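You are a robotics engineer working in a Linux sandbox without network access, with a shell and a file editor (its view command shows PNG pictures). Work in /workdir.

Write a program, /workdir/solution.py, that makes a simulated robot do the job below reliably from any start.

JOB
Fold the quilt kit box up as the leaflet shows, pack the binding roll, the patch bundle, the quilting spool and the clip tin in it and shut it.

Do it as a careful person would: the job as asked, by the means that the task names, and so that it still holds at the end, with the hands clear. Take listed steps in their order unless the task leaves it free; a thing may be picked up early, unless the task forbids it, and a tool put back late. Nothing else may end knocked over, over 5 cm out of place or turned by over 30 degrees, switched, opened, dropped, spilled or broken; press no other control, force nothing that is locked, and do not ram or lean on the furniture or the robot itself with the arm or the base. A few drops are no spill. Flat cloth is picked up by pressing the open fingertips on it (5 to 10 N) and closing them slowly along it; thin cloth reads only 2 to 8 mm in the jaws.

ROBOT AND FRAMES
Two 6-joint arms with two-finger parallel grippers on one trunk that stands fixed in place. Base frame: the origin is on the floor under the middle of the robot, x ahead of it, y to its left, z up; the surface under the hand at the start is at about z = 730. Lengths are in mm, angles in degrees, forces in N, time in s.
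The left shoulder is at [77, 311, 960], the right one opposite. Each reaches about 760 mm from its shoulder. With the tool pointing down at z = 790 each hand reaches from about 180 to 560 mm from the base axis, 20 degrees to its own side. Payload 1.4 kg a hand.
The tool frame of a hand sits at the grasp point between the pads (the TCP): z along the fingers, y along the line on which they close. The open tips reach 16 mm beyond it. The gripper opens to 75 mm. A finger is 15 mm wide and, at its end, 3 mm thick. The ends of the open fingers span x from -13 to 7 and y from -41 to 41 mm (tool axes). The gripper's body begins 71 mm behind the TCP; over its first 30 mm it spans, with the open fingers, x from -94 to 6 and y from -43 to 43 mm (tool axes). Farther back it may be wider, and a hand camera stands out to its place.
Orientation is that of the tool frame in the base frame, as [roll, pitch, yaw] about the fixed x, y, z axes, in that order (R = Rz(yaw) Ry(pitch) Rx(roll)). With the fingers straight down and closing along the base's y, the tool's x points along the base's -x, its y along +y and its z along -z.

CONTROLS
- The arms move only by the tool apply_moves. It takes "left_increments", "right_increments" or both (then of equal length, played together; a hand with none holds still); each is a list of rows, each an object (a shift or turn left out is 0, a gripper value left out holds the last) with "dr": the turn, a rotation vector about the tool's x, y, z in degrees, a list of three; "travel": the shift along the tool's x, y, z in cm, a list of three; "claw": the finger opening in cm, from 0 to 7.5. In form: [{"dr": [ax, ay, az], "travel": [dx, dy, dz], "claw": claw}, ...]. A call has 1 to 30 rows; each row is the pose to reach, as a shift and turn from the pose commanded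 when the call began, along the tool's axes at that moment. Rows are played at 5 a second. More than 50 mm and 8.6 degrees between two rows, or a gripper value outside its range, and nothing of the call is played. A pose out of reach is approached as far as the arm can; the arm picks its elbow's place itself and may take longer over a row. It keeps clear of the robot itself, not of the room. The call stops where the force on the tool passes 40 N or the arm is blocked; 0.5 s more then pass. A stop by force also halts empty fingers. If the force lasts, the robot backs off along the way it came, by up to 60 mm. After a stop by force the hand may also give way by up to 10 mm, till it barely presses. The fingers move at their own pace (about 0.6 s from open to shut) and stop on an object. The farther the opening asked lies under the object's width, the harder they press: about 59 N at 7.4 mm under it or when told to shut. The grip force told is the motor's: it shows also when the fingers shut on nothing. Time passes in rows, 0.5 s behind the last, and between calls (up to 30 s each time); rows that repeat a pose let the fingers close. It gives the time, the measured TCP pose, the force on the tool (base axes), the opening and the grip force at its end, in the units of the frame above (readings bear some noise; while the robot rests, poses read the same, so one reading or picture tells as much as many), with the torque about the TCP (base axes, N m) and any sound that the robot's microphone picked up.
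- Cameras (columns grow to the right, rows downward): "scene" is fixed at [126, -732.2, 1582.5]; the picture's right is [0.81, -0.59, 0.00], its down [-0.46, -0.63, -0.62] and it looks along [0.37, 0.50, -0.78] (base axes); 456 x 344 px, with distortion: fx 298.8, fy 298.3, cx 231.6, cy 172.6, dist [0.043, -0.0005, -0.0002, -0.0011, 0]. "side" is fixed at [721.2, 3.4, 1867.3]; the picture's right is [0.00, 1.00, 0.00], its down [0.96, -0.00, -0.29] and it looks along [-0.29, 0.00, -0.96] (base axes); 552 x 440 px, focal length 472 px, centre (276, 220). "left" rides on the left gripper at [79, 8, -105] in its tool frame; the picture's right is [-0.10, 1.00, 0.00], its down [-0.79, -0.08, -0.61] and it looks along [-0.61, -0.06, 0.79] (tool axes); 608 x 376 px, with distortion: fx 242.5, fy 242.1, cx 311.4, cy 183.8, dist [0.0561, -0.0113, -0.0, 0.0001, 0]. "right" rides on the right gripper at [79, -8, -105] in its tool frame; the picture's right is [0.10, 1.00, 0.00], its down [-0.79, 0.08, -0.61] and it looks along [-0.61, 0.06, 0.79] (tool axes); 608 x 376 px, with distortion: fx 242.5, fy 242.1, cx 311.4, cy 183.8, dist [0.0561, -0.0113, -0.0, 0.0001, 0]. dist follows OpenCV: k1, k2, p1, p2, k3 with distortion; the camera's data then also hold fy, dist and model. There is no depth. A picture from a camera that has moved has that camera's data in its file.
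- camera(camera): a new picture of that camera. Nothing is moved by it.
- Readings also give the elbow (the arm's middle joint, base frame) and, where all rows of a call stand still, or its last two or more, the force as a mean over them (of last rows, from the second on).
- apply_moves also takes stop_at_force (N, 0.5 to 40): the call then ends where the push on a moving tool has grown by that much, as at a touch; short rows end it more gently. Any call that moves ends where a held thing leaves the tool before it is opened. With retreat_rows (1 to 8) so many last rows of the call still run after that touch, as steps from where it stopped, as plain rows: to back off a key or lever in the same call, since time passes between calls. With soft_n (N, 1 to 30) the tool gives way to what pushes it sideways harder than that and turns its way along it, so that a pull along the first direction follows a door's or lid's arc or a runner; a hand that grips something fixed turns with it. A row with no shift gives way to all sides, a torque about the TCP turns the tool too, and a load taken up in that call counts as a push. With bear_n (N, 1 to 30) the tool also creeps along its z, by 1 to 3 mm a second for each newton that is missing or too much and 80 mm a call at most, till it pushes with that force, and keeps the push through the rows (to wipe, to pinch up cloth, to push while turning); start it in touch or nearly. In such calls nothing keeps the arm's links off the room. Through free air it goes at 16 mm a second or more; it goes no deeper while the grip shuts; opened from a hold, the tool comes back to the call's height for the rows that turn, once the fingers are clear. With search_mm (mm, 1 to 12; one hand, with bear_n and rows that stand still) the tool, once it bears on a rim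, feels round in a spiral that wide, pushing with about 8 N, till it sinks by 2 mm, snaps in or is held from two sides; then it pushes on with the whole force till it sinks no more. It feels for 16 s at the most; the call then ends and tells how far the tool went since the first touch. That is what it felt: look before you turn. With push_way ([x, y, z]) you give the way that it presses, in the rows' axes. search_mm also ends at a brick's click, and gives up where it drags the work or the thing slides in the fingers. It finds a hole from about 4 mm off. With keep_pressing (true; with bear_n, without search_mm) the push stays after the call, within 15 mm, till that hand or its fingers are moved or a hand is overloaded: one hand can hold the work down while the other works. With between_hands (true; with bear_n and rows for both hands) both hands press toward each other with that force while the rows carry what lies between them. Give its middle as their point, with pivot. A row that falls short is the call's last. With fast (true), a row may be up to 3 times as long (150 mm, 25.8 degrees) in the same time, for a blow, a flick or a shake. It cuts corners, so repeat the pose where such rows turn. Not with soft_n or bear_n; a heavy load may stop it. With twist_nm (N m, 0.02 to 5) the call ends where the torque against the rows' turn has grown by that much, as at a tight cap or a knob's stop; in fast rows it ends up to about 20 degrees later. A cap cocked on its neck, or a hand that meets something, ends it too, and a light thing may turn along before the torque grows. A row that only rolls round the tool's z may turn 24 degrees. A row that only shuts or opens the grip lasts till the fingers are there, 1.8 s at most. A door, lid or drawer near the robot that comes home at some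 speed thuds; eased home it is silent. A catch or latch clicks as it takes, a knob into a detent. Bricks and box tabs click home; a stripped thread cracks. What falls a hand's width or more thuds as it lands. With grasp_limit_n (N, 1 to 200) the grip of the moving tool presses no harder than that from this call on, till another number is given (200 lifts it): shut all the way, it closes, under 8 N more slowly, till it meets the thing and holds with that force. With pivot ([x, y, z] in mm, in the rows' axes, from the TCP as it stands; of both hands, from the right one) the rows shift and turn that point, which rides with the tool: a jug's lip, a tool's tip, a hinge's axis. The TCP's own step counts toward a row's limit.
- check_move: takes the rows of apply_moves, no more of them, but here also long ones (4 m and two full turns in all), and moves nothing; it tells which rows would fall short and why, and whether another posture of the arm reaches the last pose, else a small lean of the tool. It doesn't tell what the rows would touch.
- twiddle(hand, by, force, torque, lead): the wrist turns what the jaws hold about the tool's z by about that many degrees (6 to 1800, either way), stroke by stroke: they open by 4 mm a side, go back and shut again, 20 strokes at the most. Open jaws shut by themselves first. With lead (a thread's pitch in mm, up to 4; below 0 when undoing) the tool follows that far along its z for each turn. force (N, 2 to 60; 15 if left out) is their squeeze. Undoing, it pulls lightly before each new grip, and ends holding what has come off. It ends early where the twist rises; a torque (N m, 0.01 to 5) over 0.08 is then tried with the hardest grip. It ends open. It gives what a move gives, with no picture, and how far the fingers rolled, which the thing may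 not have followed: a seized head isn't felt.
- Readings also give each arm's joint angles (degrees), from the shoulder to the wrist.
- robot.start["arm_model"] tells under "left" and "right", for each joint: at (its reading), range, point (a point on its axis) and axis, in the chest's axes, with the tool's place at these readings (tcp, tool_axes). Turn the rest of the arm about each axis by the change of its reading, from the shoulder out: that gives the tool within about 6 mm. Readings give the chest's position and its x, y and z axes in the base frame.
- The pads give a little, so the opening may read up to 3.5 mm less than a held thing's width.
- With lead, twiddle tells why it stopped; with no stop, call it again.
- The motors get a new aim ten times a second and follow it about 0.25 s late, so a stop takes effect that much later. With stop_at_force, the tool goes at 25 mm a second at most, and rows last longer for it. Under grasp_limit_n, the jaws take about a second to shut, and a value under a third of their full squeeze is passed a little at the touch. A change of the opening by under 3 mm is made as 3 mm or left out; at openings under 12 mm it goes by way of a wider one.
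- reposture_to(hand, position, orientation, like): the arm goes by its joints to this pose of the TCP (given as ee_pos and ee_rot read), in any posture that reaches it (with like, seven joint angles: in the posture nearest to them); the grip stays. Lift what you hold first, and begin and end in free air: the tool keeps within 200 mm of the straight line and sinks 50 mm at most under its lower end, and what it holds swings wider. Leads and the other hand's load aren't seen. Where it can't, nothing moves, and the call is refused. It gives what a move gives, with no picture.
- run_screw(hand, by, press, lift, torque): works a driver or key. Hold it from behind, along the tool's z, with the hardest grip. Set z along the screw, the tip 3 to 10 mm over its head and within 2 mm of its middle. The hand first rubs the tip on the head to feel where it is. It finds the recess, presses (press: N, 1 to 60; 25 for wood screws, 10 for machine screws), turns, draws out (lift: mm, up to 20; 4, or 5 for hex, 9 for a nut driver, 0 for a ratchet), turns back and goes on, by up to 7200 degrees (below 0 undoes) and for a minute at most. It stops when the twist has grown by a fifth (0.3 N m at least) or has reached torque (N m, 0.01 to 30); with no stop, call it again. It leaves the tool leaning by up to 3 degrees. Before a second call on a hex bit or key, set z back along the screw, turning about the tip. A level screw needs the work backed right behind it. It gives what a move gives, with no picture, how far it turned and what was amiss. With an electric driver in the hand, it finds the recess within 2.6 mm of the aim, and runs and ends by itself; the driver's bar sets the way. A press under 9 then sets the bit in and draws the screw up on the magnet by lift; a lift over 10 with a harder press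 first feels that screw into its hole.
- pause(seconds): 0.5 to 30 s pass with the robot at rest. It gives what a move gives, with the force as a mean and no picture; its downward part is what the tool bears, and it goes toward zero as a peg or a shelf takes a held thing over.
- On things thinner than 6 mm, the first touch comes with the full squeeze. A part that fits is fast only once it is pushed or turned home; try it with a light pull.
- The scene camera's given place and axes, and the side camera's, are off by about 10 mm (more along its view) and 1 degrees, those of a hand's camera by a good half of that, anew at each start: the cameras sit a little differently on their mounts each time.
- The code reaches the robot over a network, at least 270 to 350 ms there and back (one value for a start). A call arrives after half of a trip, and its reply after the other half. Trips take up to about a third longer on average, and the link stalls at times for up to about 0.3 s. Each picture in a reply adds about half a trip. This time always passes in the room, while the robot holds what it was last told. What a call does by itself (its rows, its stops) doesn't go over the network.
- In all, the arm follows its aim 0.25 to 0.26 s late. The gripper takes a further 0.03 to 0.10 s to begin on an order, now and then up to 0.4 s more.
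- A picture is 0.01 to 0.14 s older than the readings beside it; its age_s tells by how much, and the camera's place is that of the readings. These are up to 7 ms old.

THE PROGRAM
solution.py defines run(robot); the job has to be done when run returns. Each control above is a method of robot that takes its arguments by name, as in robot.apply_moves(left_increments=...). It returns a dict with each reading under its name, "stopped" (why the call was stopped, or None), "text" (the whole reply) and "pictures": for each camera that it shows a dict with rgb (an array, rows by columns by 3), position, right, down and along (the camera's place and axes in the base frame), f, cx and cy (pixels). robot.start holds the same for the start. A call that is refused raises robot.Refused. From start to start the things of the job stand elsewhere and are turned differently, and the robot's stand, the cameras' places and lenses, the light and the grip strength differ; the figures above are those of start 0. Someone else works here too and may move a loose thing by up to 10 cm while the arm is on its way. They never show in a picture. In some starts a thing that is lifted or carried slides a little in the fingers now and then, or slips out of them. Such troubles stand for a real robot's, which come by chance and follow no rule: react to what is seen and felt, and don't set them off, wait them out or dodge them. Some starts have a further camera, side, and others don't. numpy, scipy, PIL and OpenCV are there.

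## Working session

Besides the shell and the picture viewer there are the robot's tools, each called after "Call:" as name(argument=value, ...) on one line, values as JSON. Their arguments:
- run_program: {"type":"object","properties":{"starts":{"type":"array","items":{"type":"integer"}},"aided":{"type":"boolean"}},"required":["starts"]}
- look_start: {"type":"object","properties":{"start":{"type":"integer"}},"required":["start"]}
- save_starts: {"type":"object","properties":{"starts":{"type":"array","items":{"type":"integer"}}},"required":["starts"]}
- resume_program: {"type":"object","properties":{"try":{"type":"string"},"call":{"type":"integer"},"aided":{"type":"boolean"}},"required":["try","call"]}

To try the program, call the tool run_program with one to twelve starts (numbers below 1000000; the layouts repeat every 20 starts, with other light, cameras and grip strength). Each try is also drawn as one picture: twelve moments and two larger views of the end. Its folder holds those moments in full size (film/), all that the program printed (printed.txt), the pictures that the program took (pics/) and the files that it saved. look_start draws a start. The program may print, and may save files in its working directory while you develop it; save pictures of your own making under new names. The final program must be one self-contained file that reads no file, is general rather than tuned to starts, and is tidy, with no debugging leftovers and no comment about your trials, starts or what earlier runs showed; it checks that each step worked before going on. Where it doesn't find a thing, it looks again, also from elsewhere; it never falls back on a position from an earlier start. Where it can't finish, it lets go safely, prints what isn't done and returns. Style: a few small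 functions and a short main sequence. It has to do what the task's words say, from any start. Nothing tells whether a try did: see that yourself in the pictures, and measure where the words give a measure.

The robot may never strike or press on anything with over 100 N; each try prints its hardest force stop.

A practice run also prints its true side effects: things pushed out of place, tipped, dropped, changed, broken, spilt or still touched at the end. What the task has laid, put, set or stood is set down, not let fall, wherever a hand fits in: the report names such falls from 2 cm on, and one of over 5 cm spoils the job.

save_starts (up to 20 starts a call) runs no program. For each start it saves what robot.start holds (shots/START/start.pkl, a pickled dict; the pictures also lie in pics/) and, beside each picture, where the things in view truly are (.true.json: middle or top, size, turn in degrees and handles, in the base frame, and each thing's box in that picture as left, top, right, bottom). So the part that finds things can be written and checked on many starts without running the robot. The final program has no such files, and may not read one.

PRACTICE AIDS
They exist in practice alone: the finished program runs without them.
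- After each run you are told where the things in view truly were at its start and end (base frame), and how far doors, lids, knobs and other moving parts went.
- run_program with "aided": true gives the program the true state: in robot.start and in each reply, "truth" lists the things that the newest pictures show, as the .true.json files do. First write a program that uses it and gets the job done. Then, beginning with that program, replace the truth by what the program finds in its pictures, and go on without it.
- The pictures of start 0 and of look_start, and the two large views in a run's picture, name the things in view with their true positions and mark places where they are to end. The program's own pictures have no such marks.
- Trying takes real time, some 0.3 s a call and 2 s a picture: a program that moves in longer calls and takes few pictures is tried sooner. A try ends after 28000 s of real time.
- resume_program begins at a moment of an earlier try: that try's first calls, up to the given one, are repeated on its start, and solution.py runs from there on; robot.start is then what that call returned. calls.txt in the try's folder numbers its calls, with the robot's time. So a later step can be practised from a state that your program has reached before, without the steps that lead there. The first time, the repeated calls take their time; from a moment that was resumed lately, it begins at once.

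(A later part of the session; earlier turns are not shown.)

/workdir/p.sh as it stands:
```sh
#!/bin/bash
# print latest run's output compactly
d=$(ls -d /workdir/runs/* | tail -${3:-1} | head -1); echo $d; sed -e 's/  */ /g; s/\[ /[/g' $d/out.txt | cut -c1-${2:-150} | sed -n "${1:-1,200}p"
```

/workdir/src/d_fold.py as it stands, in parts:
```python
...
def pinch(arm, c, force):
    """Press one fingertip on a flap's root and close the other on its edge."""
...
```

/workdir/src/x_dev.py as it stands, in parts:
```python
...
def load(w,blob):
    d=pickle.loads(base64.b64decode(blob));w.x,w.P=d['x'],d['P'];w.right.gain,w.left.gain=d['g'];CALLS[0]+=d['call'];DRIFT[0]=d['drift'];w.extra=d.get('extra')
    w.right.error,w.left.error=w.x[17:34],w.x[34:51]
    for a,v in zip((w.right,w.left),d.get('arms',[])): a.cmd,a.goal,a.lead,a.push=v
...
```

```bash
cd /workdir && cat src/f_lid.py src/x_dev.py; cat /tmp/m.txt; cat clear.py; cat lg.py
```

```text
def take_wall(arm, box, x, lean):
    """Grip the doubled front wall by its faces."""
    p, R = box(x, 81, 22), tool(box.yaw, lean)
    travel(arm, p, R, claw=40, grasp_limit_n=200)
    arm.move((p, R), free=True)
    arm.settle()
    arm.move((p, R, 0, 14), (p, R, 0, 0), hold=4, grasp_limit_n=40)
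    state(arm, 'wall')


def leave_wall(arm):
    arm.move((*arm.pose(), 0, 44))
    let_go(arm, 70)


def shift_box(world, goal):
    """Draw the box by its front wall to where the left hand reaches into it."""
    arm = world.right
    take_wall(arm, world.box, 0, 0)
    arm.move((goal(0, 81, 22), tool(goal.yaw)), step=12, turn=2)
    arm.settle(2)
    world.loosen(to=goal)
    state(arm, 'shifted')
    leave_wall(arm)


def flatten_ear(world, hand):
    """Squeeze a back ear against its side wall, so that it springs back no farther than the back wall's crease."""
    arm, box = world.right, world.box
    R, at = rot(box.way(20 * X)) @ tool(box.yaw + 90), lambda opening: TIP - hand * opening / 2 * Y
    travel(arm, box(hand * 110, -122, 24), R, at=at(55), claw=55, grasp_limit_n=200)
    arm.move((box(hand * 110, -122, 24), R), at=at, free=True)
    arm.settle()
    for x, y, opening in ((110, -90, 55), (109, -68, 50), (100, -58, 32), (96, -54, 18), (95, -54, 9)):
        arm.move((box(hand * x, y, 24), R, 0, opening), at=at, step=12)
        state(arm, 'ear', at(arm.opening))
    arm.move(*[(box(hand * x, y, z), R, 0, 48) for x, y, z in ((106, -62, 24), (108, -100, 40), (108, -110, 80))], at=at)
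    state(arm, 'ear', at(arm.opening))
    world.expect('back ear' + '-+'[hand > 0], 90)


def raise_lid(world):
    """Swing the back wall and the lid upright by a wing, which turns between the pads."""
    arm, box, at = world.right, world.box, TIP - 8 * Z

    def pose(angle, wing=90, r=28):
        R, p = box.frames(back=angle, lid=0, **{'wing+': wing})['wing+']
        return p + R @ [88.9 + r, -225, 0], rot(box.way((20 - 0.5 * angle) * X)) @ tool(box.yaw + 90)

    c = Crease(box, 'wing+', -5, -1)
    travel(arm, c.point, c.axes(0), 70, c.inner_tip(44), claw=44, grasp_limit_n=200)
    clamp(arm, c, 45, 15)
    arm.move(pose(0), at=at)
    state(arm, 'wing', at)
    for angle in range(8, 100, 11):
        arm.bear(*pose(angle), at=at, most=4, hold=0)
        state(arm, f'lid {angle}', at)
    for angle in (75, 55, 40):
        arm.move(pose(angle), at=at, hold=0)
        state(arm, f'lid {angle}', at)
    arm.grip(70)
    arm.move(pose(40, r=90), at=at)
    state(arm, 'off')
    world.expect('back', 35)
    world.expect('lid', 0, 10)


def lid_finger(opening):
    return TIP - 3 * X - opening / 2 * Y


def push_lid(arm, box, angle, wing=None, more=(0, 0)):
    """Put one fingertip behind the lid, swung by an angle, and the other on its near wing, bent by another."""
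    R, p = box.frames(back=min(angle, 90), lid=max(angle - 90, 0))['lid']
    lean = np.interp(angle, [30, 80, 115, 135], [8, 35, 35, 25])
    slope = max(angle, 110 - lean)
    p = p + R @ [-55, -293, -CARD / 2] + box.way([0, 35 * cos(slope), -35 * sin(slope)])
    axes, opening = tool(box.yaw, lean, box.yaw + 90), 0
    if wing:
        across, down = 35.5 + 33 * cos(wing), 1.5 + 33 * sin(wing)
        axes = rot(R[:, 1] * atan(down, across)) @ tool(box.yaw + 90, lean, box.yaw + 90)
        opening = np.hypot(across, down)
    if more is None:
        return p, axes
    short = arm.bear(p, axes, opening, at=lid_finger, most=12, more=R @ [more[0], 0, more[1]], hold=0)
    state(arm, f'shut {angle:.0f} {wing} {short} {arm.push}', lid_finger(arm.opening))
    if norm(short) > 18:
        raise Failed('the lid is stuck')
    if TRUTH['quilt kit box']['tilt'] > 10: raise Failed('tips')
    return short @ R[:, 2]


def wall_finger(opening):
    return TIP + opening / 2 * Y


def brace(box, angle, wing, tilt):
    """Place, axes and opening that put one fingertip on the far side wall and the other on the lid's far wing."""
    out, up = 36 * cos(wing) - 3, (-116 * sin(angle - 180) - 36 * sin(wing)) / cos(angle - 90 - tilt)
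    opening = min(np.hypot(out, up), 75)
    return box(93.5, 32, 52), tool(box.yaw + atan(out, up) + atan(6, opening), tilt, box.yaw - 92), opening


def shut_lid(world):
    """Push the lid over from behind, and guide its wings and then its tuck into the box."""
    left, right = world.left, world.right
    travel(left, world.box(20, 90, 110), tool(world.box.yaw, 35, world.box.yaw - 80), claw=75, grasp_limit_n=200)
    world.loosen(3)
    world.look(left)
    box = world.box
    tilt = next((t for t in range(35, 52, 2) if left.solve(*brace(box, 124, 95, t)[:2], wall_finger(65))[1] > 12), 52)
    print('tilt', tilt)

    def sweep(angle, wing, inward):
        p, R, opening = brace(box, angle, wing, tilt)
        left.move((p, R, box.way([-inward, -2, -22]), opening), at=wall_finger, grasp_limit_n=200)
        state(left, f'sweep {wing}', wall_finger(left.opening))

    hold(left, *brace(box, 124, 20, tilt)[:2], box.way([-5, -2, -22]), 75)
    mark(world, 'brace')
    start = box.angle['back'] + box.angle['lid']
    p, R = push_lid(right, box, start, more=None)
    travel(right, p - box.way(20 * Y), R, 190, claw=0, grasp_limit_n=200)
    right.move((p - box.way(20 * Y), R), free=True)
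    for angle in np.linspace(start, 107, 7):
        push_lid(right, box, angle)
    push_lid(right, box, 115, 15)
    push_lid(right, box, 123, 15)
    mark(world, 'over')
    sweep(123, 55, 5)
    sweep(123, 94, 7)
    for wing, more in ((45, 0), (60, 1.3), (75, 1.5), (90, 1.5), (102, 1)):
        push_lid(right, box, 124, wing, (more, 0))
    for angle in (129, 134, 139):
        sweep(angle - 2, 94, 8)
        push_lid(right, box, angle, 102, (0, 0.5))
    for angle, wing, more in ((141, 85, -2), (142, 60, -3), (143, 15, 0)):
        push_lid(right, box, angle, wing, (more, 0))
    sweep(124, 20, 5)
    mark(world, 'wings')
    p, R = left.aim()
    left.move((p, R), (p - 25 * R[:, 2], R), (p + box.way([10, 130, 45]), R), hold=0)
    R, at = tool(box.yaw - 90, 50), TIP + 6 * X
    left.move((box(45, 130, 75), R, 0, 0), (box(45, 80, 60), R), at=at, free=True)
    left.settle()
    left.move((box(45, 80, 54), R), (box(45, 80, 54), R, -14 * Z), at=at, step=4)
    state(left, 'horn', at)
    mark(world, 'horn')
    for angle in range(148, 173, 4):
        push_lid(right, box, angle, 15, (0, 0.5))
    p, R = left.aim()
    left.move((p, R), (p + box.way([0, 10, 10]), R), (p + box.way([0, 110, 100]), R))
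    for angle in (176, 180, 181):
        push_lid(right, box, angle, 15)


import pickle,base64
np.set_printoptions(precision=1,suppress=True,linewidth=170)
LOG=[];TRUTH={}
NAMES={'front wall':'front','wall top':'top','inner wall':'inner','back wall':'back','lid':'lid','lid flap':'tuck'}
for a_,b_ in (('right','-'),('left','+')): NAMES.update({a_+' side':'side'+b_,a_+' front ear':'front ear'+b_,a_+' back ear':'back ear'+b_,a_+' lid wing':'wing'+b_})
def take(o):
    for t in o.get('truth') or []: TRUTH[NAMES.get(t['name'][14:],t['name']) if t['name'].startswith('quilt kit box') else t['name']]=dict(t,time=o.get('clock',0))
def note(arm,cmd):
    o=arm.reply;take(o);LOG.append(dict(side=arm.side,cmd=cmd,goal=arm.goal,o={k:v for k,v in o.items() if k!='pictures'}))
    ex=[l[:150] for l in o['text'].split('\n') if not l.startswith(('clock','left_','right_','chest','left joints','right joints','stops so far'))]
    if ex: print('!',CALLS[0],arm.side,ex)
def true_box():
    t=TRUTH['quilt kit box'];b=Box(t['centre'],t['yaw']%360-180);ys=[b.yaw]
    for k in CREASES:
        if k in TRUTH:
            e=TRUTH[k];b.angle[k]=e['now']
            if e['time']==t['time'] and k in('side+','side-','front','back','top','inner','lid','tuck'): ys.append((atan(e['axis'][1],e['axis'][0])-b.yaw+45)%90-45+b.yaw)
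    b.yaw=np.mean(ys);return b
SAID={}
def angles():
    ch=[k for k in CREASES if k in TRUTH and abs(TRUTH[k]['now']-SAID.get(k,0))>1.5]
    for k in ch: SAID[k]=TRUTH[k]['now']
    return ' '.join(f"{k}={SAID[k]:.0f}" for k in ch)
W=[None];CALLS=[0];DRIFT=[None]
def drift():
    if 'quilt kit box' not in TRUTH: return ''
    b=true_box();return A([*(b.centre[:2]-W[0].x[:2]),b.yaw-W[0].x[2]])-(0 if DRIFT[0] is None else DRIFT[0])
def state(arm,msg='',at=TIP):
    b=W[0].box;Q=rot(-b.yaw*Z)
    print(CALLS[0],msg,arm.side[0],Q@(arm.pose(at)[0]-b.centre),'F',(Q@arm.reply[arm.side+'_force']).round(),'w',arm.opening,'g',round(arm.squeeze),angles(),'d',drift(),TRUTH.get('quilt kit box',{}).get('tilt') or '')
def overlay(w,arm,pic,x,name):
    im=cv2.resize(pic.rgb.clip(0,255).astype('u1')[...,::-1],None,fx=2,fy=2,interpolation=cv2.INTER_CUBIC);e,a=w.camera(arm,pic,x)
    for u,v in pic.outline(Box(x[:2],x[2],x[3:17]),e,a,1.5)[1]: cv2.circle(im,(int(2*u+1),int(2*v+1)),2,(0,0,255),-1)
    cv2.imwrite(name,im)
def seen(w,arm,pic,r):
    if r is None: print(CALLS[0],'look',arm.side[0],'none');overlay(w,arm,pic,w.x,f'v{CALLS[0]:03d}.jpg');return
    overlay(w,arm,pic,r[0],f'v{CALLS[0]:03d}.jpg')
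    off=' '.join(f"{k}={a:.0f}({TRUTH[k]['now']:.0f})" for k,a in zip(CREASES,r[0][3:17]) if k in TRUTH and abs(a-TRUTH[k]['now'])>3)
    old=w.x;w.x=r[0];d=drift();w.x=old
    print(CALLS[0],'look',arm.side[0],int(r[2]),int(r[3]),r[0][:3],'moved',r[0][:3]-old[:3],'d',d,off)
def zero():
    if 'quilt kit box' in TRUTH: DRIFT[0]=None;DRIFT[0]=drift()
def mark(w,name):
    print('MARK',name,CALLS[0]);pickle.dump(dict(x=w.x,P=w.P,g=(w.right.gain,w.left.gain),call=CALLS[0],drift=DRIFT[0],extra=getattr(w,'extra',None),arms=[(a.cmd,a.goal,a.lead,a.push) for a in (w.right,w.left)]),open(f'ck_{name}.pkl','wb'))
def load(w,blob):
    d=pickle.loads(base64.b64decode(blob));w.x,w.P=d['x'],d['P'];w.right.gain,w.left.gain=d['g'];CALLS[0]+=d['call'];DRIFT[0]=d['drift'];w.extra=d.get('extra')
    w.right.error,w.left.error=w.x[17:34],w.x[34:51]
    for a,v in zip((w.right,w.left),d.get('arms',[])): a.cmd,a.goal,a.lead,a.push=v
class Counting:
    def __init__(s,r): s.r=r;s.start=r.start;s.Refused=r.Refused
    def __getattr__(s,k):
        def f(**kw):
            CALLS[0]+=1;o=getattr(s.r,k)(**kw);take(o);return o
        return f
def run(robot):
    import sys
    out=sys.stdout;sys.stdout=open('out.txt','w');take(robot.start)
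    try:
        keep=Arm.restart
        if BLOB and 'arms' in pickle.loads(base64.b64decode(BLOB)): Arm.restart=lambda s:None
        W[0]=w=World(Counting(robot));Arm.restart=keep
        if BLOB: load(w,BLOB)
        main(w)
    except Failed as e: print('FAILED',e);print('FAILED',e,file=out)
    finally: pickle.dump(LOG,open('log.pkl','wb'));sys.stdout.close();sys.stdout=out
def watch(w,n=2,s=5):
    for i in range(n):
        w.robot.pause(seconds=s);w.robot.camera(camera='scene');print('  watch',[TRUTH[k]['now'] for k in('back','lid','tuck','wing-','wing+') if k in TRUTH],w.right.clicks)
def main(w):
    R,L=w.right,w.left
    shut_lid(w);mark(w,'down')
    let_go(R,60);state(R,'up');watch(w,3)
import glob
exec(''.join(open(f).read() for f in sorted(glob.glob('/workdir/src/[a-c]_*.py'))))
from scipy.spatial import cKDTree
def cub(x0,x1,y0,y1,z0,z1,s=5):
    g=np.stack(np.meshgrid(*[np.linspace(a,b,max(2,int((b-a)/s)+2)) for a,b in((x0,x1),(y0,y1),(z0,z1))],indexing='ij'),-1)
    m=np.ones(g.shape[:3],bool);m[1:-1,1:-1,1:-1]=False
    return g[m]
def hand(side,w):
    P=[cub(-94,6,-43,43,-101,-71),cub(-85,-3,-45,45,-170,-101),cub(58,102,-22-8*SIGN[side],22-8*SIGN[side],-132,-100),cub(0,70,-15,15,-140,-115)]
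    for z in np.arange(16,-70,-4.):
        xb=np.interp(-z,[-16,0,21,36,50],[-5,-18,-40,-60,-92]);t=np.interp(-z,[-16,0,20,50,62],[2,6,12,22,22])
        for s in(1,-1): P.append(cub(xb,6,*sorted((s*w/2,s*(w/2+t))),z,z+.1))
    return np.vstack(P)
def put(side,w,p,R,at=TIP): return p+(hand(side,w)-at)@R.T
def gap(a,b):
    d,i=cKDTree(a).query(b);j=d.argmin();return round(d[j]),b[j].round().astype(int).tolist()
import pickle,sys,glob,numpy as np
np.set_printoptions(precision=1,suppress=True,linewidth=200)
d=sorted(glob.glob('runs/*'))[-int(sys.argv[1])];L=pickle.load(open(d+'/log.pkl','rb'));keys=sys.argv[2].split(',')
for i,e in enumerate(L):
    o=e['o'];t={x['name'][14:]:x for x in o.get('truth') or []}
    print(i,e['side'][0],round(o['clock'],1),'L',np.array(o['left_ee_pos']),np.array(o['left_force']).round(),'R',np.array(o['right_ee_pos']),np.array(o['right_force']).round(),o['right_opening'],[t[k]['now'] if k in t else None for k in keys],{k:v for k,v in o.items() if 'sound' in k or 'heard' in k})
```

```bash
cd /workdir; ls runs | tail -12; ls runs/089_start16; ./p.sh 1,90 190
```

```text
078_start16
079_start16
080_start16
081_start16
082_start16
083_start16
084_start16
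085_start16
086_start16
087_start16
088_start16
089_start16
calls.txt
ck_brace.pkl
ck_horn.pkl
ck_over.pkl
ck_wings.pkl
film
film.png
log.pkl
out.txt
pics
printed.txt
solution.py
v518.jpg
/workdir/runs/089_start16
518 look l 38 0 [375.2 -112.5 -1.1] moved [-0.6 0.5 0.6] d [-1.2 -0.3 -0.8] tuck=65(74) wing-=41(45) wing+=58(52)
tilt 39
524 hold l [89.8 29.6 55.1] F [-2. 5. 24.] w 73.7 g 0 front=89 top=89 inner=90 back=32 tuck=74 side-=90 back ear-=92 wing-=45 side+=91 back ear+=90 wing+=52 d [0.8 0.7 -1.4] 
MARK brace 524
527 shut 32 None [3.2 1.1 2.2] [0.3 0.2 0.9] r [-58.3 -268.8 75.7] F [5. -2. -2.] w 0.0 g 41 d [0.8 0.7 -1.9] 
528 shut 45 None [-4.1 5.6 1.2] [0. 1. 1.2] r [-50.9 -241.2 111.6] F [-2. -2. -3.] w 0.0 g 42 back=41 d [0.8 0.7 -1.9] 
529 shut 57 None [-1.1 2.4 1. ] [-0.1 1.3 1.4] r [-54. -199. 140.5] F [0. -1. -2.] w 0.0 g 42 back=53 lid=2 d [0.8 0.7 -1.9] 
530 shut 70 None [1. -0.2 0.4] [0. 1.2 1.6] r [-56.1 -152. 161.9] F [-0. -2. -4.] w 0.0 g 42 back=66 d [0.8 0.7 -1.9] 
531 shut 82 None [0.1 -0.5 -1.5] [0.1 1.3 1.1] r [-55.2 -108.9 175. ] F [6. -3. -0.] w 0.0 g 42 back=78 lid=5 d [0.8 0.7 -1.9] 
532 shut 95 None [0.6 0.1 -1.4] [0.2 1.6 0.5] r [-55.7 -76. 176.4] F [7. -2. 2.] w 0.0 g 41 back=88 d [0.8 0.7 -1.9] 
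533 shut 107 None [3.6 0.2 -0.8] [0.7 1.9 0.1] r [-58.7 -49.7 171.1] F [6. -2. 0.] w 0.0 g 42 lid=15 d [0.8 0.7 -1.9] 
534 shut 115 15 [-4.4 -2.1 -2.6] [0.1 1.6 0.3] r [-50.7 -31.2 166.9] F [6. -0. 2.] w 68.2 g 0 lid=24 d [0.8 0.7 -1.9] 
535 shut 123 15 [-2. -3.8 -3.1] [0.1 1.2 -0.1] r [-53.2 -14.4 159.1] F [-4. -3. -2.] w 68.2 g 0 lid=32 d [0.8 0.7 -1.9] 
MARK over 535
536 sweep 55 l [88.3 28.4 54.8] F [9. -1. 17.] w 69.8 g 0 wing+=61 d [-0.2 0.7 -2.4] 
537 sweep 94 l [86.1 28.7 53.6] F [10. -2. 18.] w 61.2 g 0 wing+=95 d [-1.2 1.7 -3.5] 
538 shut 124 45 [0.5 -4.7 -1.5] [0.3 0.6 -0.2] r [-55.2 -11.9 156.5] F [6. 2. 2.] w 65.1 g 0 d [-1.2 1.7 -3.5] 
539 shut 124 60 [2.1 1.7 2.9] [1.6 0.6 0.3] r [-57. -18.2 152. ] F [3. 2. 1.] w 60.5 g 0 wing-=52 d [-1.2 1.7 -3.6] 
540 shut 124 75 [3. 1.5 3.1] [3.5 0.6 0.5] r [-58.1 -17.8 151.8] F [-1. -1. 3.] w 55.0 g 1 wing-=68 d [-2.2 1.7 -3.6] 
541 shut 124 90 [3.4 1.8 2.2] [6. 0.9 -0. ] r [-58.4 -18.2 152.7] F [-3. -2. 5.] w 49.5 g 1 wing-=81 d [-2.2 2.7 -4.1] 
542 shut 124 102 [2.2 2.3 2.3] [7.5 1.1 -0.1] r [-57. -18.9 152.7] F [-3. -2. 4.] w 44.9 g 1 wing-=98 d [-2.2 2.7 -4.1] 
543 sweep 94 l [86.1 28.1 53.3] F [9. -1. 17.] w 56.2 g 0 lid=34 wing+=97 d [-2.2 2.7 -4.1] 
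544 shut 129 102 [-3.4 4.1 -3.2] [6.9 2.1 -0.8] r [-51.5 -11.8 151.8] F [-6. -6. -1.] w 44.5 g 1 wing-=113 d [-3.2 2.7 -4.6] 
545 sweep 94 l [85.1 27.5 53.2] F [10. -3. 18.] w 50.3 g 0 d [-3.2 2.7 -4.8] 
546 shut 134 102 [-3.8 4.1 -6.5] [7.2 3.3 -2.6] r [-51.2 -3.5 148.1] F [-7. -8. 2.] w 44.5 g 2 lid=38 d [-3.2 2.7 -4.8] 
547 sweep 94 l [84.4 26.9 53.3] F [11. -3. 18.] w 42.5 g 0 d [-4.2 2.7 -4.8] 
548 shut 139 102 [-4.2 3. -8.9] [7.8 4.4 -5.1] r [-50.7 5.1 142.7] F [-6. -3. 8.] w 44.5 g 3 lid=42 wing+=101 d [-4.2 2.7 -4.8] 
549 shut 141 85 [-7.4 4.8 -10.9] [5.7 5.5 -7.1] r [-47.3 6.1 141.6] F [-6. -4. 3.] w 52.3 g 3 wing-=102 d [-4.2 2.7 -4.8] 
550 shut 142 60 [-8.7 2.6 -11.1] [2.8 6.7 -9.3] r [-46.3 9.8 139.9] F [-6. -6. 6.] w 60.1 g 1 lid=44 wing-=86 d [-5.2 2.7 -5.3] 
551 shut 143 15 [-10.2 -1.4 -7. ] [1.8 6.7 -9.8] r [-44.6 15.2 134.2] F [-7. -8. 8.] w 69.0 g 0 lid=48 wing+=97 d [-5.2 3.7 -5.3] 
552 sweep 20 l [84. 24.7 55.9] F [-1. 4. 21.] w 73.3 g 0 lid=52 wing+=90 d [-8.2 5.7 -7. ] 
MARK wings 552
558 horn l [14. 107.3 3.5] F [-1. 0. 4.] w 0.0 g 45 back=74 lid=33 wing-=64 wing+=59 d [16.8 100.7 -5.9] 
MARK horn 558
559 shut 148 15 [14.9 -11.4 11.4] [2. 3.6 -5.4] r [-69.8 30.9 107. ] F [1. 0. 3.] w 69.0 g 0 back=76 lid=35 d [16.8 100.7 -5.9] 
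FAILED the lid is stuck
```

```bash
cd /workdir && for r in 081 082; do echo == $r; sed -e 's/  */ /g; s/\[ /[/g' runs/${r}_start16/out.txt | cut -c1-170 | tail -22; done; sed -n '/^def main/,$p' runs/082_start16/solution.py
```

```text
== 081
 watch [89.4, 49.8, 73.2, 44.6, 89.8] 0
MARK a64 598
603 push 70 [-0. 38.2 97.5] r [2.4 37. 115.6] F [-4. -6. 25.] w 0.0 g 42 top=95 inner=84 back=84 lid=69 tuck=65 wing-=23 d [3.1 -0.3 0.9] 
 watch [84.0, 58.5, 69.0, 37.7, 89.7] 0
 watch [84.0, 58.5, 69.0, 37.7, 89.7] 0
MARK a70 608
613 push 78 [0. 43.2 80. ] r [0.3 39.9 112.8] F [-5. -10. 32.] w 0.0 g 42 tuck=61 d [3.1 -0.3 1.4] 
 watch [84.1, 64.3, 66.8, 29.2, 89.6] 0
 watch [84.1, 64.2, 66.8, 29.3, 89.6] 0
MARK a78 618
623 push 84 [0. 45.3 66.6] r [0.9 45.4 112.7] F [-8. -10. 38.] w 0.0 g 42 tuck=58 d [3.1 -1.3 1.4] 
! 624 left ['stopped in row 3 (right hand): the force on the tool passed its limit at 40 N (the readings are from after the stop); the commanded pose is now the me']
 watch [45.9, 38.2, 63.8, 23.6, 89.6] 0
 watch [45.9, 38.2, 63.8, 23.6, 89.6] 0
MARK a84 629
634 push 91 [0. 46. 50.7] r [5.9 47.1 108.8] F [1. -1. 3.] w 0.0 g 0 back=44 lid=38 tuck=67 wing-=37 back ear+=89 d [4.1 -1.3 1.4] 
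 watch [44.5, 38.0, 67.4, 37.4, 89.6] 0
 watch [44.5, 38.0, 67.4, 37.4, 89.6] 0
MARK a91 639
 watch [44.5, 38.0, 67.4, 37.4, 89.5] 0
 watch [44.5, 38.0, 67.4, 37.4, 89.5] 0
 watch [44.5, 38.0, 67.4, 37.4, 89.5] 0
== 082
[7.6 1.7 -1.7]
583 shut 151 [-55. 21.5 112.9] r [-53.1 20.7 116.5] F [-1. 1. -2.] w 46.0 g 3 front=91 top=91 inner=88 lid=58 tuck=74 side-=90 front ear-=90 back ear-=93 wing-=93 wing+=9
584 shut 152 [-55. 22.6 111. ] r [-49.8 20.5 116.4] F [-2. -2. -2.] w 57.3 g 1 wing-=88 d [3.1 0.7 0.9] 
585 shut 153 [-55. 23.6 109.1] r [-46.7 21.6 116.3] F [-6. -6. 3.] w 68.6 g 1 d [3.1 0.7 0.9] 
586 shut 156 [-55. 26.4 103.3] r [-47.3 21.9 114.6] F [-2. -5. 12.] w 68.6 g 0 lid=62 tuck=70 d [3.1 0.7 0.9] 
587 shut 159 [-55. 29. 97.3] r [-47.4 19.9 111.2] F [-1. -6. 16.] w 68.2 g 0 top=94 inner=85 lid=68 tuck=62 back ear-=89 d [3.1 0.7 0.9] 
588 shut 162 [-55. 31.2 91.2] r [-47.2 20.3 110.2] F [-4. -8. 20.] w 68.2 g 0 tuck=60 d [3.1 0.7 0.9] 
589 shut 165 [-55. 33.1 85. ] r [-47.9 19.7 106.7] F [-5. -8. 25.] w 68.2 g 0 d [3.1 0.7 0.9] 
590 shut 168 [-55. 34.7 78.8] r [-47.7 20. 105.7] F [-8. -9. 30.] w 68.2 g 0 tuck=58 d [3.1 0.7 0.9] 
591 shut 171 [-55. 36. 72.4] r [-47.5 20.2 105.1] F [-11. -11. 34.] w 68.2 g 0 d [3.1 0.7 0.9] 
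MARK a171 591
593 shut 175 [-55. 37.2 63.8] r [-58.3 30.2 59.9] F [1. 0. 5.] w 68.6 g 0 back=90 lid=87 tuck=21 d [-6.9 -9.3 1.4] 
594 shut 180 [-55. 37.8 53.1] r [-58.4 29.8 56.7] F [-3. -3. 15.] w 68.2 g 0 tuck=-4 d [-6.9 -9.3 1.4] 
595 shut 181 [-55. 37.8 50.9] r [-58.2 30.4 56.8] F [-3. -3. 19.] w 68.2 g 0 d [-6.9 -9.3 1.4] 
MARK down 595
596 up r [-79.8 43.9 111.9] F [-1. 0. -2.] w 68.6 g 0 back=86 lid=78 tuck=19 d [-6.9 -9.3 1.4] 
 watch [85.8, 77.5, 19.1, 87.8, 89.7] 0
 watch [85.8, 77.5, 19.1, 87.8, 89.7] 0
 watch [85.8, 77.5, 19.1, 87.8, 89.7] 0
def main(w):
    R,L=w.right,w.left
    arm, box = w.right, w.box
    def go(angle,wing,f,fx=0):
        p,Q,o=on_lid(box,angle,wing)
        n=box.way([fx,f*sin(angle),f*cos(angle)])
        arm.move((p,Q,n,o),at=lid_finger,hold=0)
        state(arm, f'shut {angle:.0f} {(p-box.centre)@rot(box.yaw*Z)}', lid_finger(arm.opening))
    print(arm.push)
    go(151,95,2,3);go(152,70,3,1);go(153,15,3)
    for a in (156,159,162,165,168,171): go(a,15,3.5)
    mark(w,'a171')
    p, T = L.aim()
    L.move((p, T), (p + box.way([0, 10, 10]), T), (p + box.way([0, 110, 100]), T))
    for a in (175,180): go(a,15,5)
    go(181,15,8)
    mark(w,'down')
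    let_go(R,60);state(R,'up');watch(w,3)
```

View /workdir/runs/089_start16/film.png

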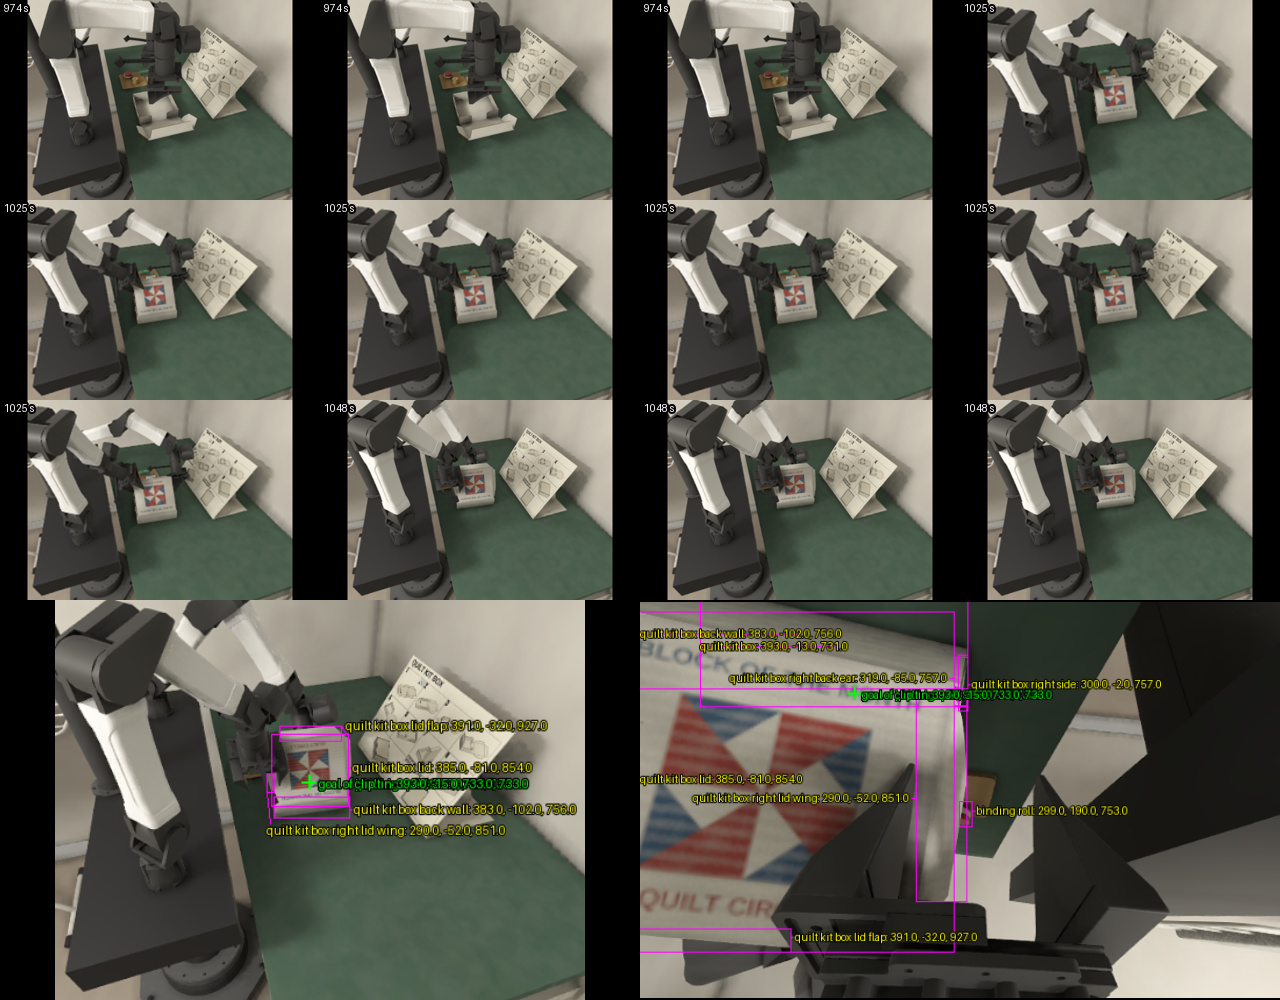

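```bash
cd /workdir
ls shots/16 shots/16/pics; cat mont.py; python3 mont.py m.png 3 0.9 shots/{0,3,7,11,16,19}/pics/*left.png; python3 - <<E
import json,glob
for t in json.load(open(glob.glob('shots/16/pics/*scene*.true.json')[0])):
    if not t['name'].startswith('quilt kit box '): print(t)
E
```

```text
shots/16:
pics
start.pkl

shots/16/pics:
000_left.json
000_left.png
000_left.true.json
000_right.json
000_right.png
000_right.true.json
000_scene.json
000_scene.png
000_scene.true.json
000_side.json
000_side.png
000_side.true.json
import cv2,sys,numpy as np
def mont(files,cols,scale=1,out='m.png'):
    ims=[cv2.imread(f) if isinstance(f,str) else f for f in files]
    ims=[cv2.resize(i,None,fx=scale,fy=scale,interpolation=cv2.INTER_CUBIC if scale>1 else cv2.INTER_AREA) for i in ims]
    h=max(i.shape[0] for i in ims);w=max(i.shape[1] for i in ims)
    rows=(len(ims)+cols-1)//cols
    M=np.zeros((rows*h,cols*w,3),np.uint8)
    for k,i in enumerate(ims): M[k//cols*h:k//cols*h+i.shape[0],k%cols*w:k%cols*w+i.shape[1]]=i
    cv2.imwrite(out,M)
if __name__=='__main__':
    mont(sys.argv[4:],int(sys.argv[2]),float(sys.argv[3]),sys.argv[1])Traceback (most recent call last):
  File "<stdin>", line 3, in <module>
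TypeError: string indices must be integers, not 'str'
```

View /workdir/m.png

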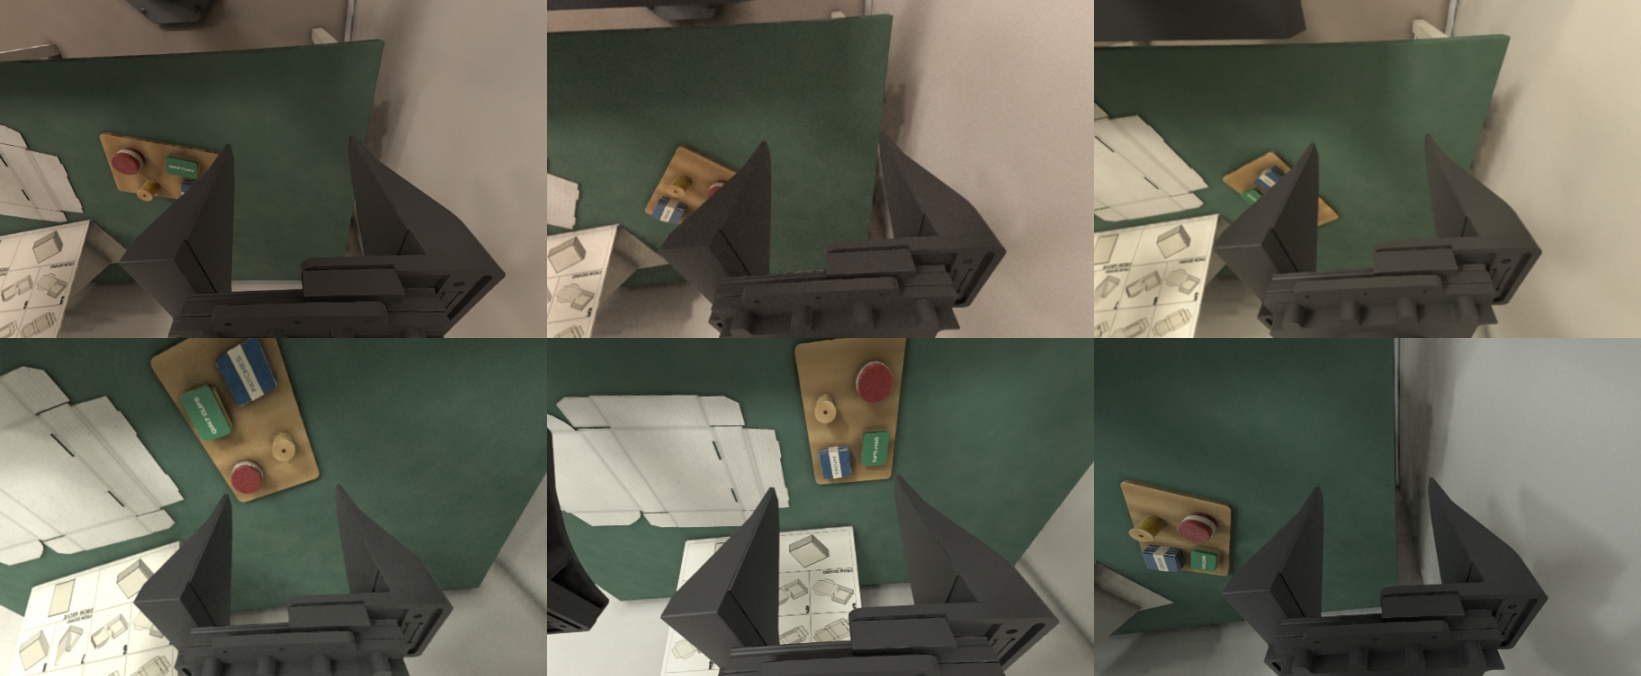

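```bash
cd /workdir && cat truthlib.py | head -20; cat > t.py <<E
import json,glob
def things(s):
    T={}
    for f in sorted(glob.glob(f'shots/{s}/pics/*.true.json')):
        d=json.load(open(f))
        for t in [v for v in d.values() if isinstance(v,list)][0]: T[t['name']]=t
    return T
if __name__=='__main__':
  for k,t in things(16).items():
    if not k.startswith('quilt kit box '): print({a:b for a,b in t.items() if a!='box'})
  for s in range(20):
    T=things(s);f=lambda k:(lambda t:f"{t['centre'][0]:.0f},{t['centre'][1]:.0f}@{t.get('yaw',0):.0f} {'x'.join(str(round(v)) for v in t['size'])}")(T[k]) if k in T else None
    print(s,' | '.join(str(f(k)) for k in('binding roll','quilting spool','patch bundle','clip tin')))
E
python3 t.py
```

```text
import json,glob
def truth(s):
    T={}
    for f in glob.glob(f'/workdir/shots/{s}/**/*.true.json',recursive=True):
        d=json.load(open(f))
        for t in (d if isinstance(d,list) else d.get('things',d.get('truth'))): T[t['name']]=t
    return T
{'name': 'quilt kit box', 'centre': [431.0, -170.0, 731.0], 'size': [187.0, 168.0, 3.0], 'yaw': 176.0, 'tilt': 0, 'foot_top_z': [730.0, 733.0]}
{'name': 'binding roll', 'centre': [299.0, 189.0, 753.0], 'size': [48.0, 48.0, 30.0], 'yaw': -90.0, 'tilt': 0, 'foot_top_z': [738.0, 768.0]}
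{'name': 'patch bundle', 'centre': [423.0, 125.0, 749.0], 'size': [52.0, 53.0, 21.0], 'yaw': -86.0, 'tilt': 0, 'foot_top_z': [738.0, 759.0]}
{'name': 'quilting spool', 'centre': [326.0, 117.0, 755.0], 'size': [32.0, 32.0, 34.0], 'yaw': -90.0, 'tilt': 0, 'foot_top_z': [738.0, 772.0]}
{'name': 'clip tin', 'centre': [401.0, 195.0, 747.0], 'size': [43.0, 61.0, 19.0], 'yaw': -93.0, 'tilt': 0, 'foot_top_z': [738.0, 757.0]}
{'name': 'parts board', 'centre': [361.0, 157.0, 734.0], 'size': [150.0, 230.0, 8.0], 'yaw': -90.0, 'tilt': 0, 'foot_top_z': [730.0, 738.0]}
0 417,138@-14 48x48x30 | 493,146@-14 32x32x34 | 510,242@-10 52x53x21 | 436,238@-17 43x61x19
1 280,193@-12 48x48x30 | 356,205@-12 32x32x34 | 368,301@-8 52x53x21 | 295,294@-15 43x61x19
2 410,123@-115 48x48x30 | 404,46@-115 32x32x34 | 496,13@-111 52x53x21 | 505,86@-118 43x61x19
3 478,269@-133 48x48x30 | 449,198@-133 32x32x34 | 526,138@-129 52x53x21 | 557,204@-136 43x61x19
4 342,88@45 48x48x30 | 374,158@45 32x32x34 | 300,221@49 52x53x21 | 266,157@42 43x61x19
5 449,57@119 48x48x30 | 391,108@119 32x32x34 | 310,54@123 52x53x21 | 362,3@116 43x61x19
6 439,269@160 48x48x30 | 362,269@160 32x32x34 | 336,175@164 52x53x21 | 409,171@157 43x61x19
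7 575,288@117 48x48x30 | 518,339@117 32x32x34 | 435,288@121 52x53x21 | 487,236@114 43x61x19
8 412,268@-42 48x48x30 | 484,240@-42 32x32x34 | 543,318@-38 52x53x21 | 476,348@-45 43x61x19
9 383,93@-38 48x48x30 | 456,69@-38 32x32x34 | 510,150@-34 52x53x21 | 441,177@-41 43x61x19
10 595,198@142 48x48x30 | 522,221@142 32x32x34 | 468,139@146 52x53x21 | 537,113@139 43x61x19
11 389,32@100 48x48x30 | 350,99@100 32x32x34 | 256,74@104 52x53x21 | 290,9@97 43x61x19
12 380,186@-142 48x48x30 | 340,121@-142 32x32x34 | 406,49@-138 52x53x21 | 447,109@-145 43x61x19
13 388,179@-98 48x48x30 | 405,104@-98 32x32x34 | 502,98@-94 52x53x21 | 490,170@-101 43x61x19
14 611,184@73 48x48x30 | 606,261@73 32x32x34 | 511,281@77 52x53x21 | 512,208@70 43x61x19
15 426,140@-14 48x48x30 | 502,149@-14 32x32x34 | 519,245@-10 52x53x21 | 445,241@-17 43x61x19
16 299,189@-90 48x48x30 | 326,117@-90 32x32x34 | 423,125@-86 52x53x21 | 401,195@-93 43x61x19
17 422,139@-15 48x48x30 | 498,147@-15 32x32x34 | 516,242@-11 52x53x21 | 442,239@-18 43x61x19
18 469,133@5 48x48x30 | 539,166@5 32x32x34 | 522,262@9 52x53x21 | 454,234@2 43x61x19
19 512,194@-118 48x48x30 | 503,118@-118 32x32x34 | 592,80@-114 52x53x21 | 605,152@-121 43x61x19
```

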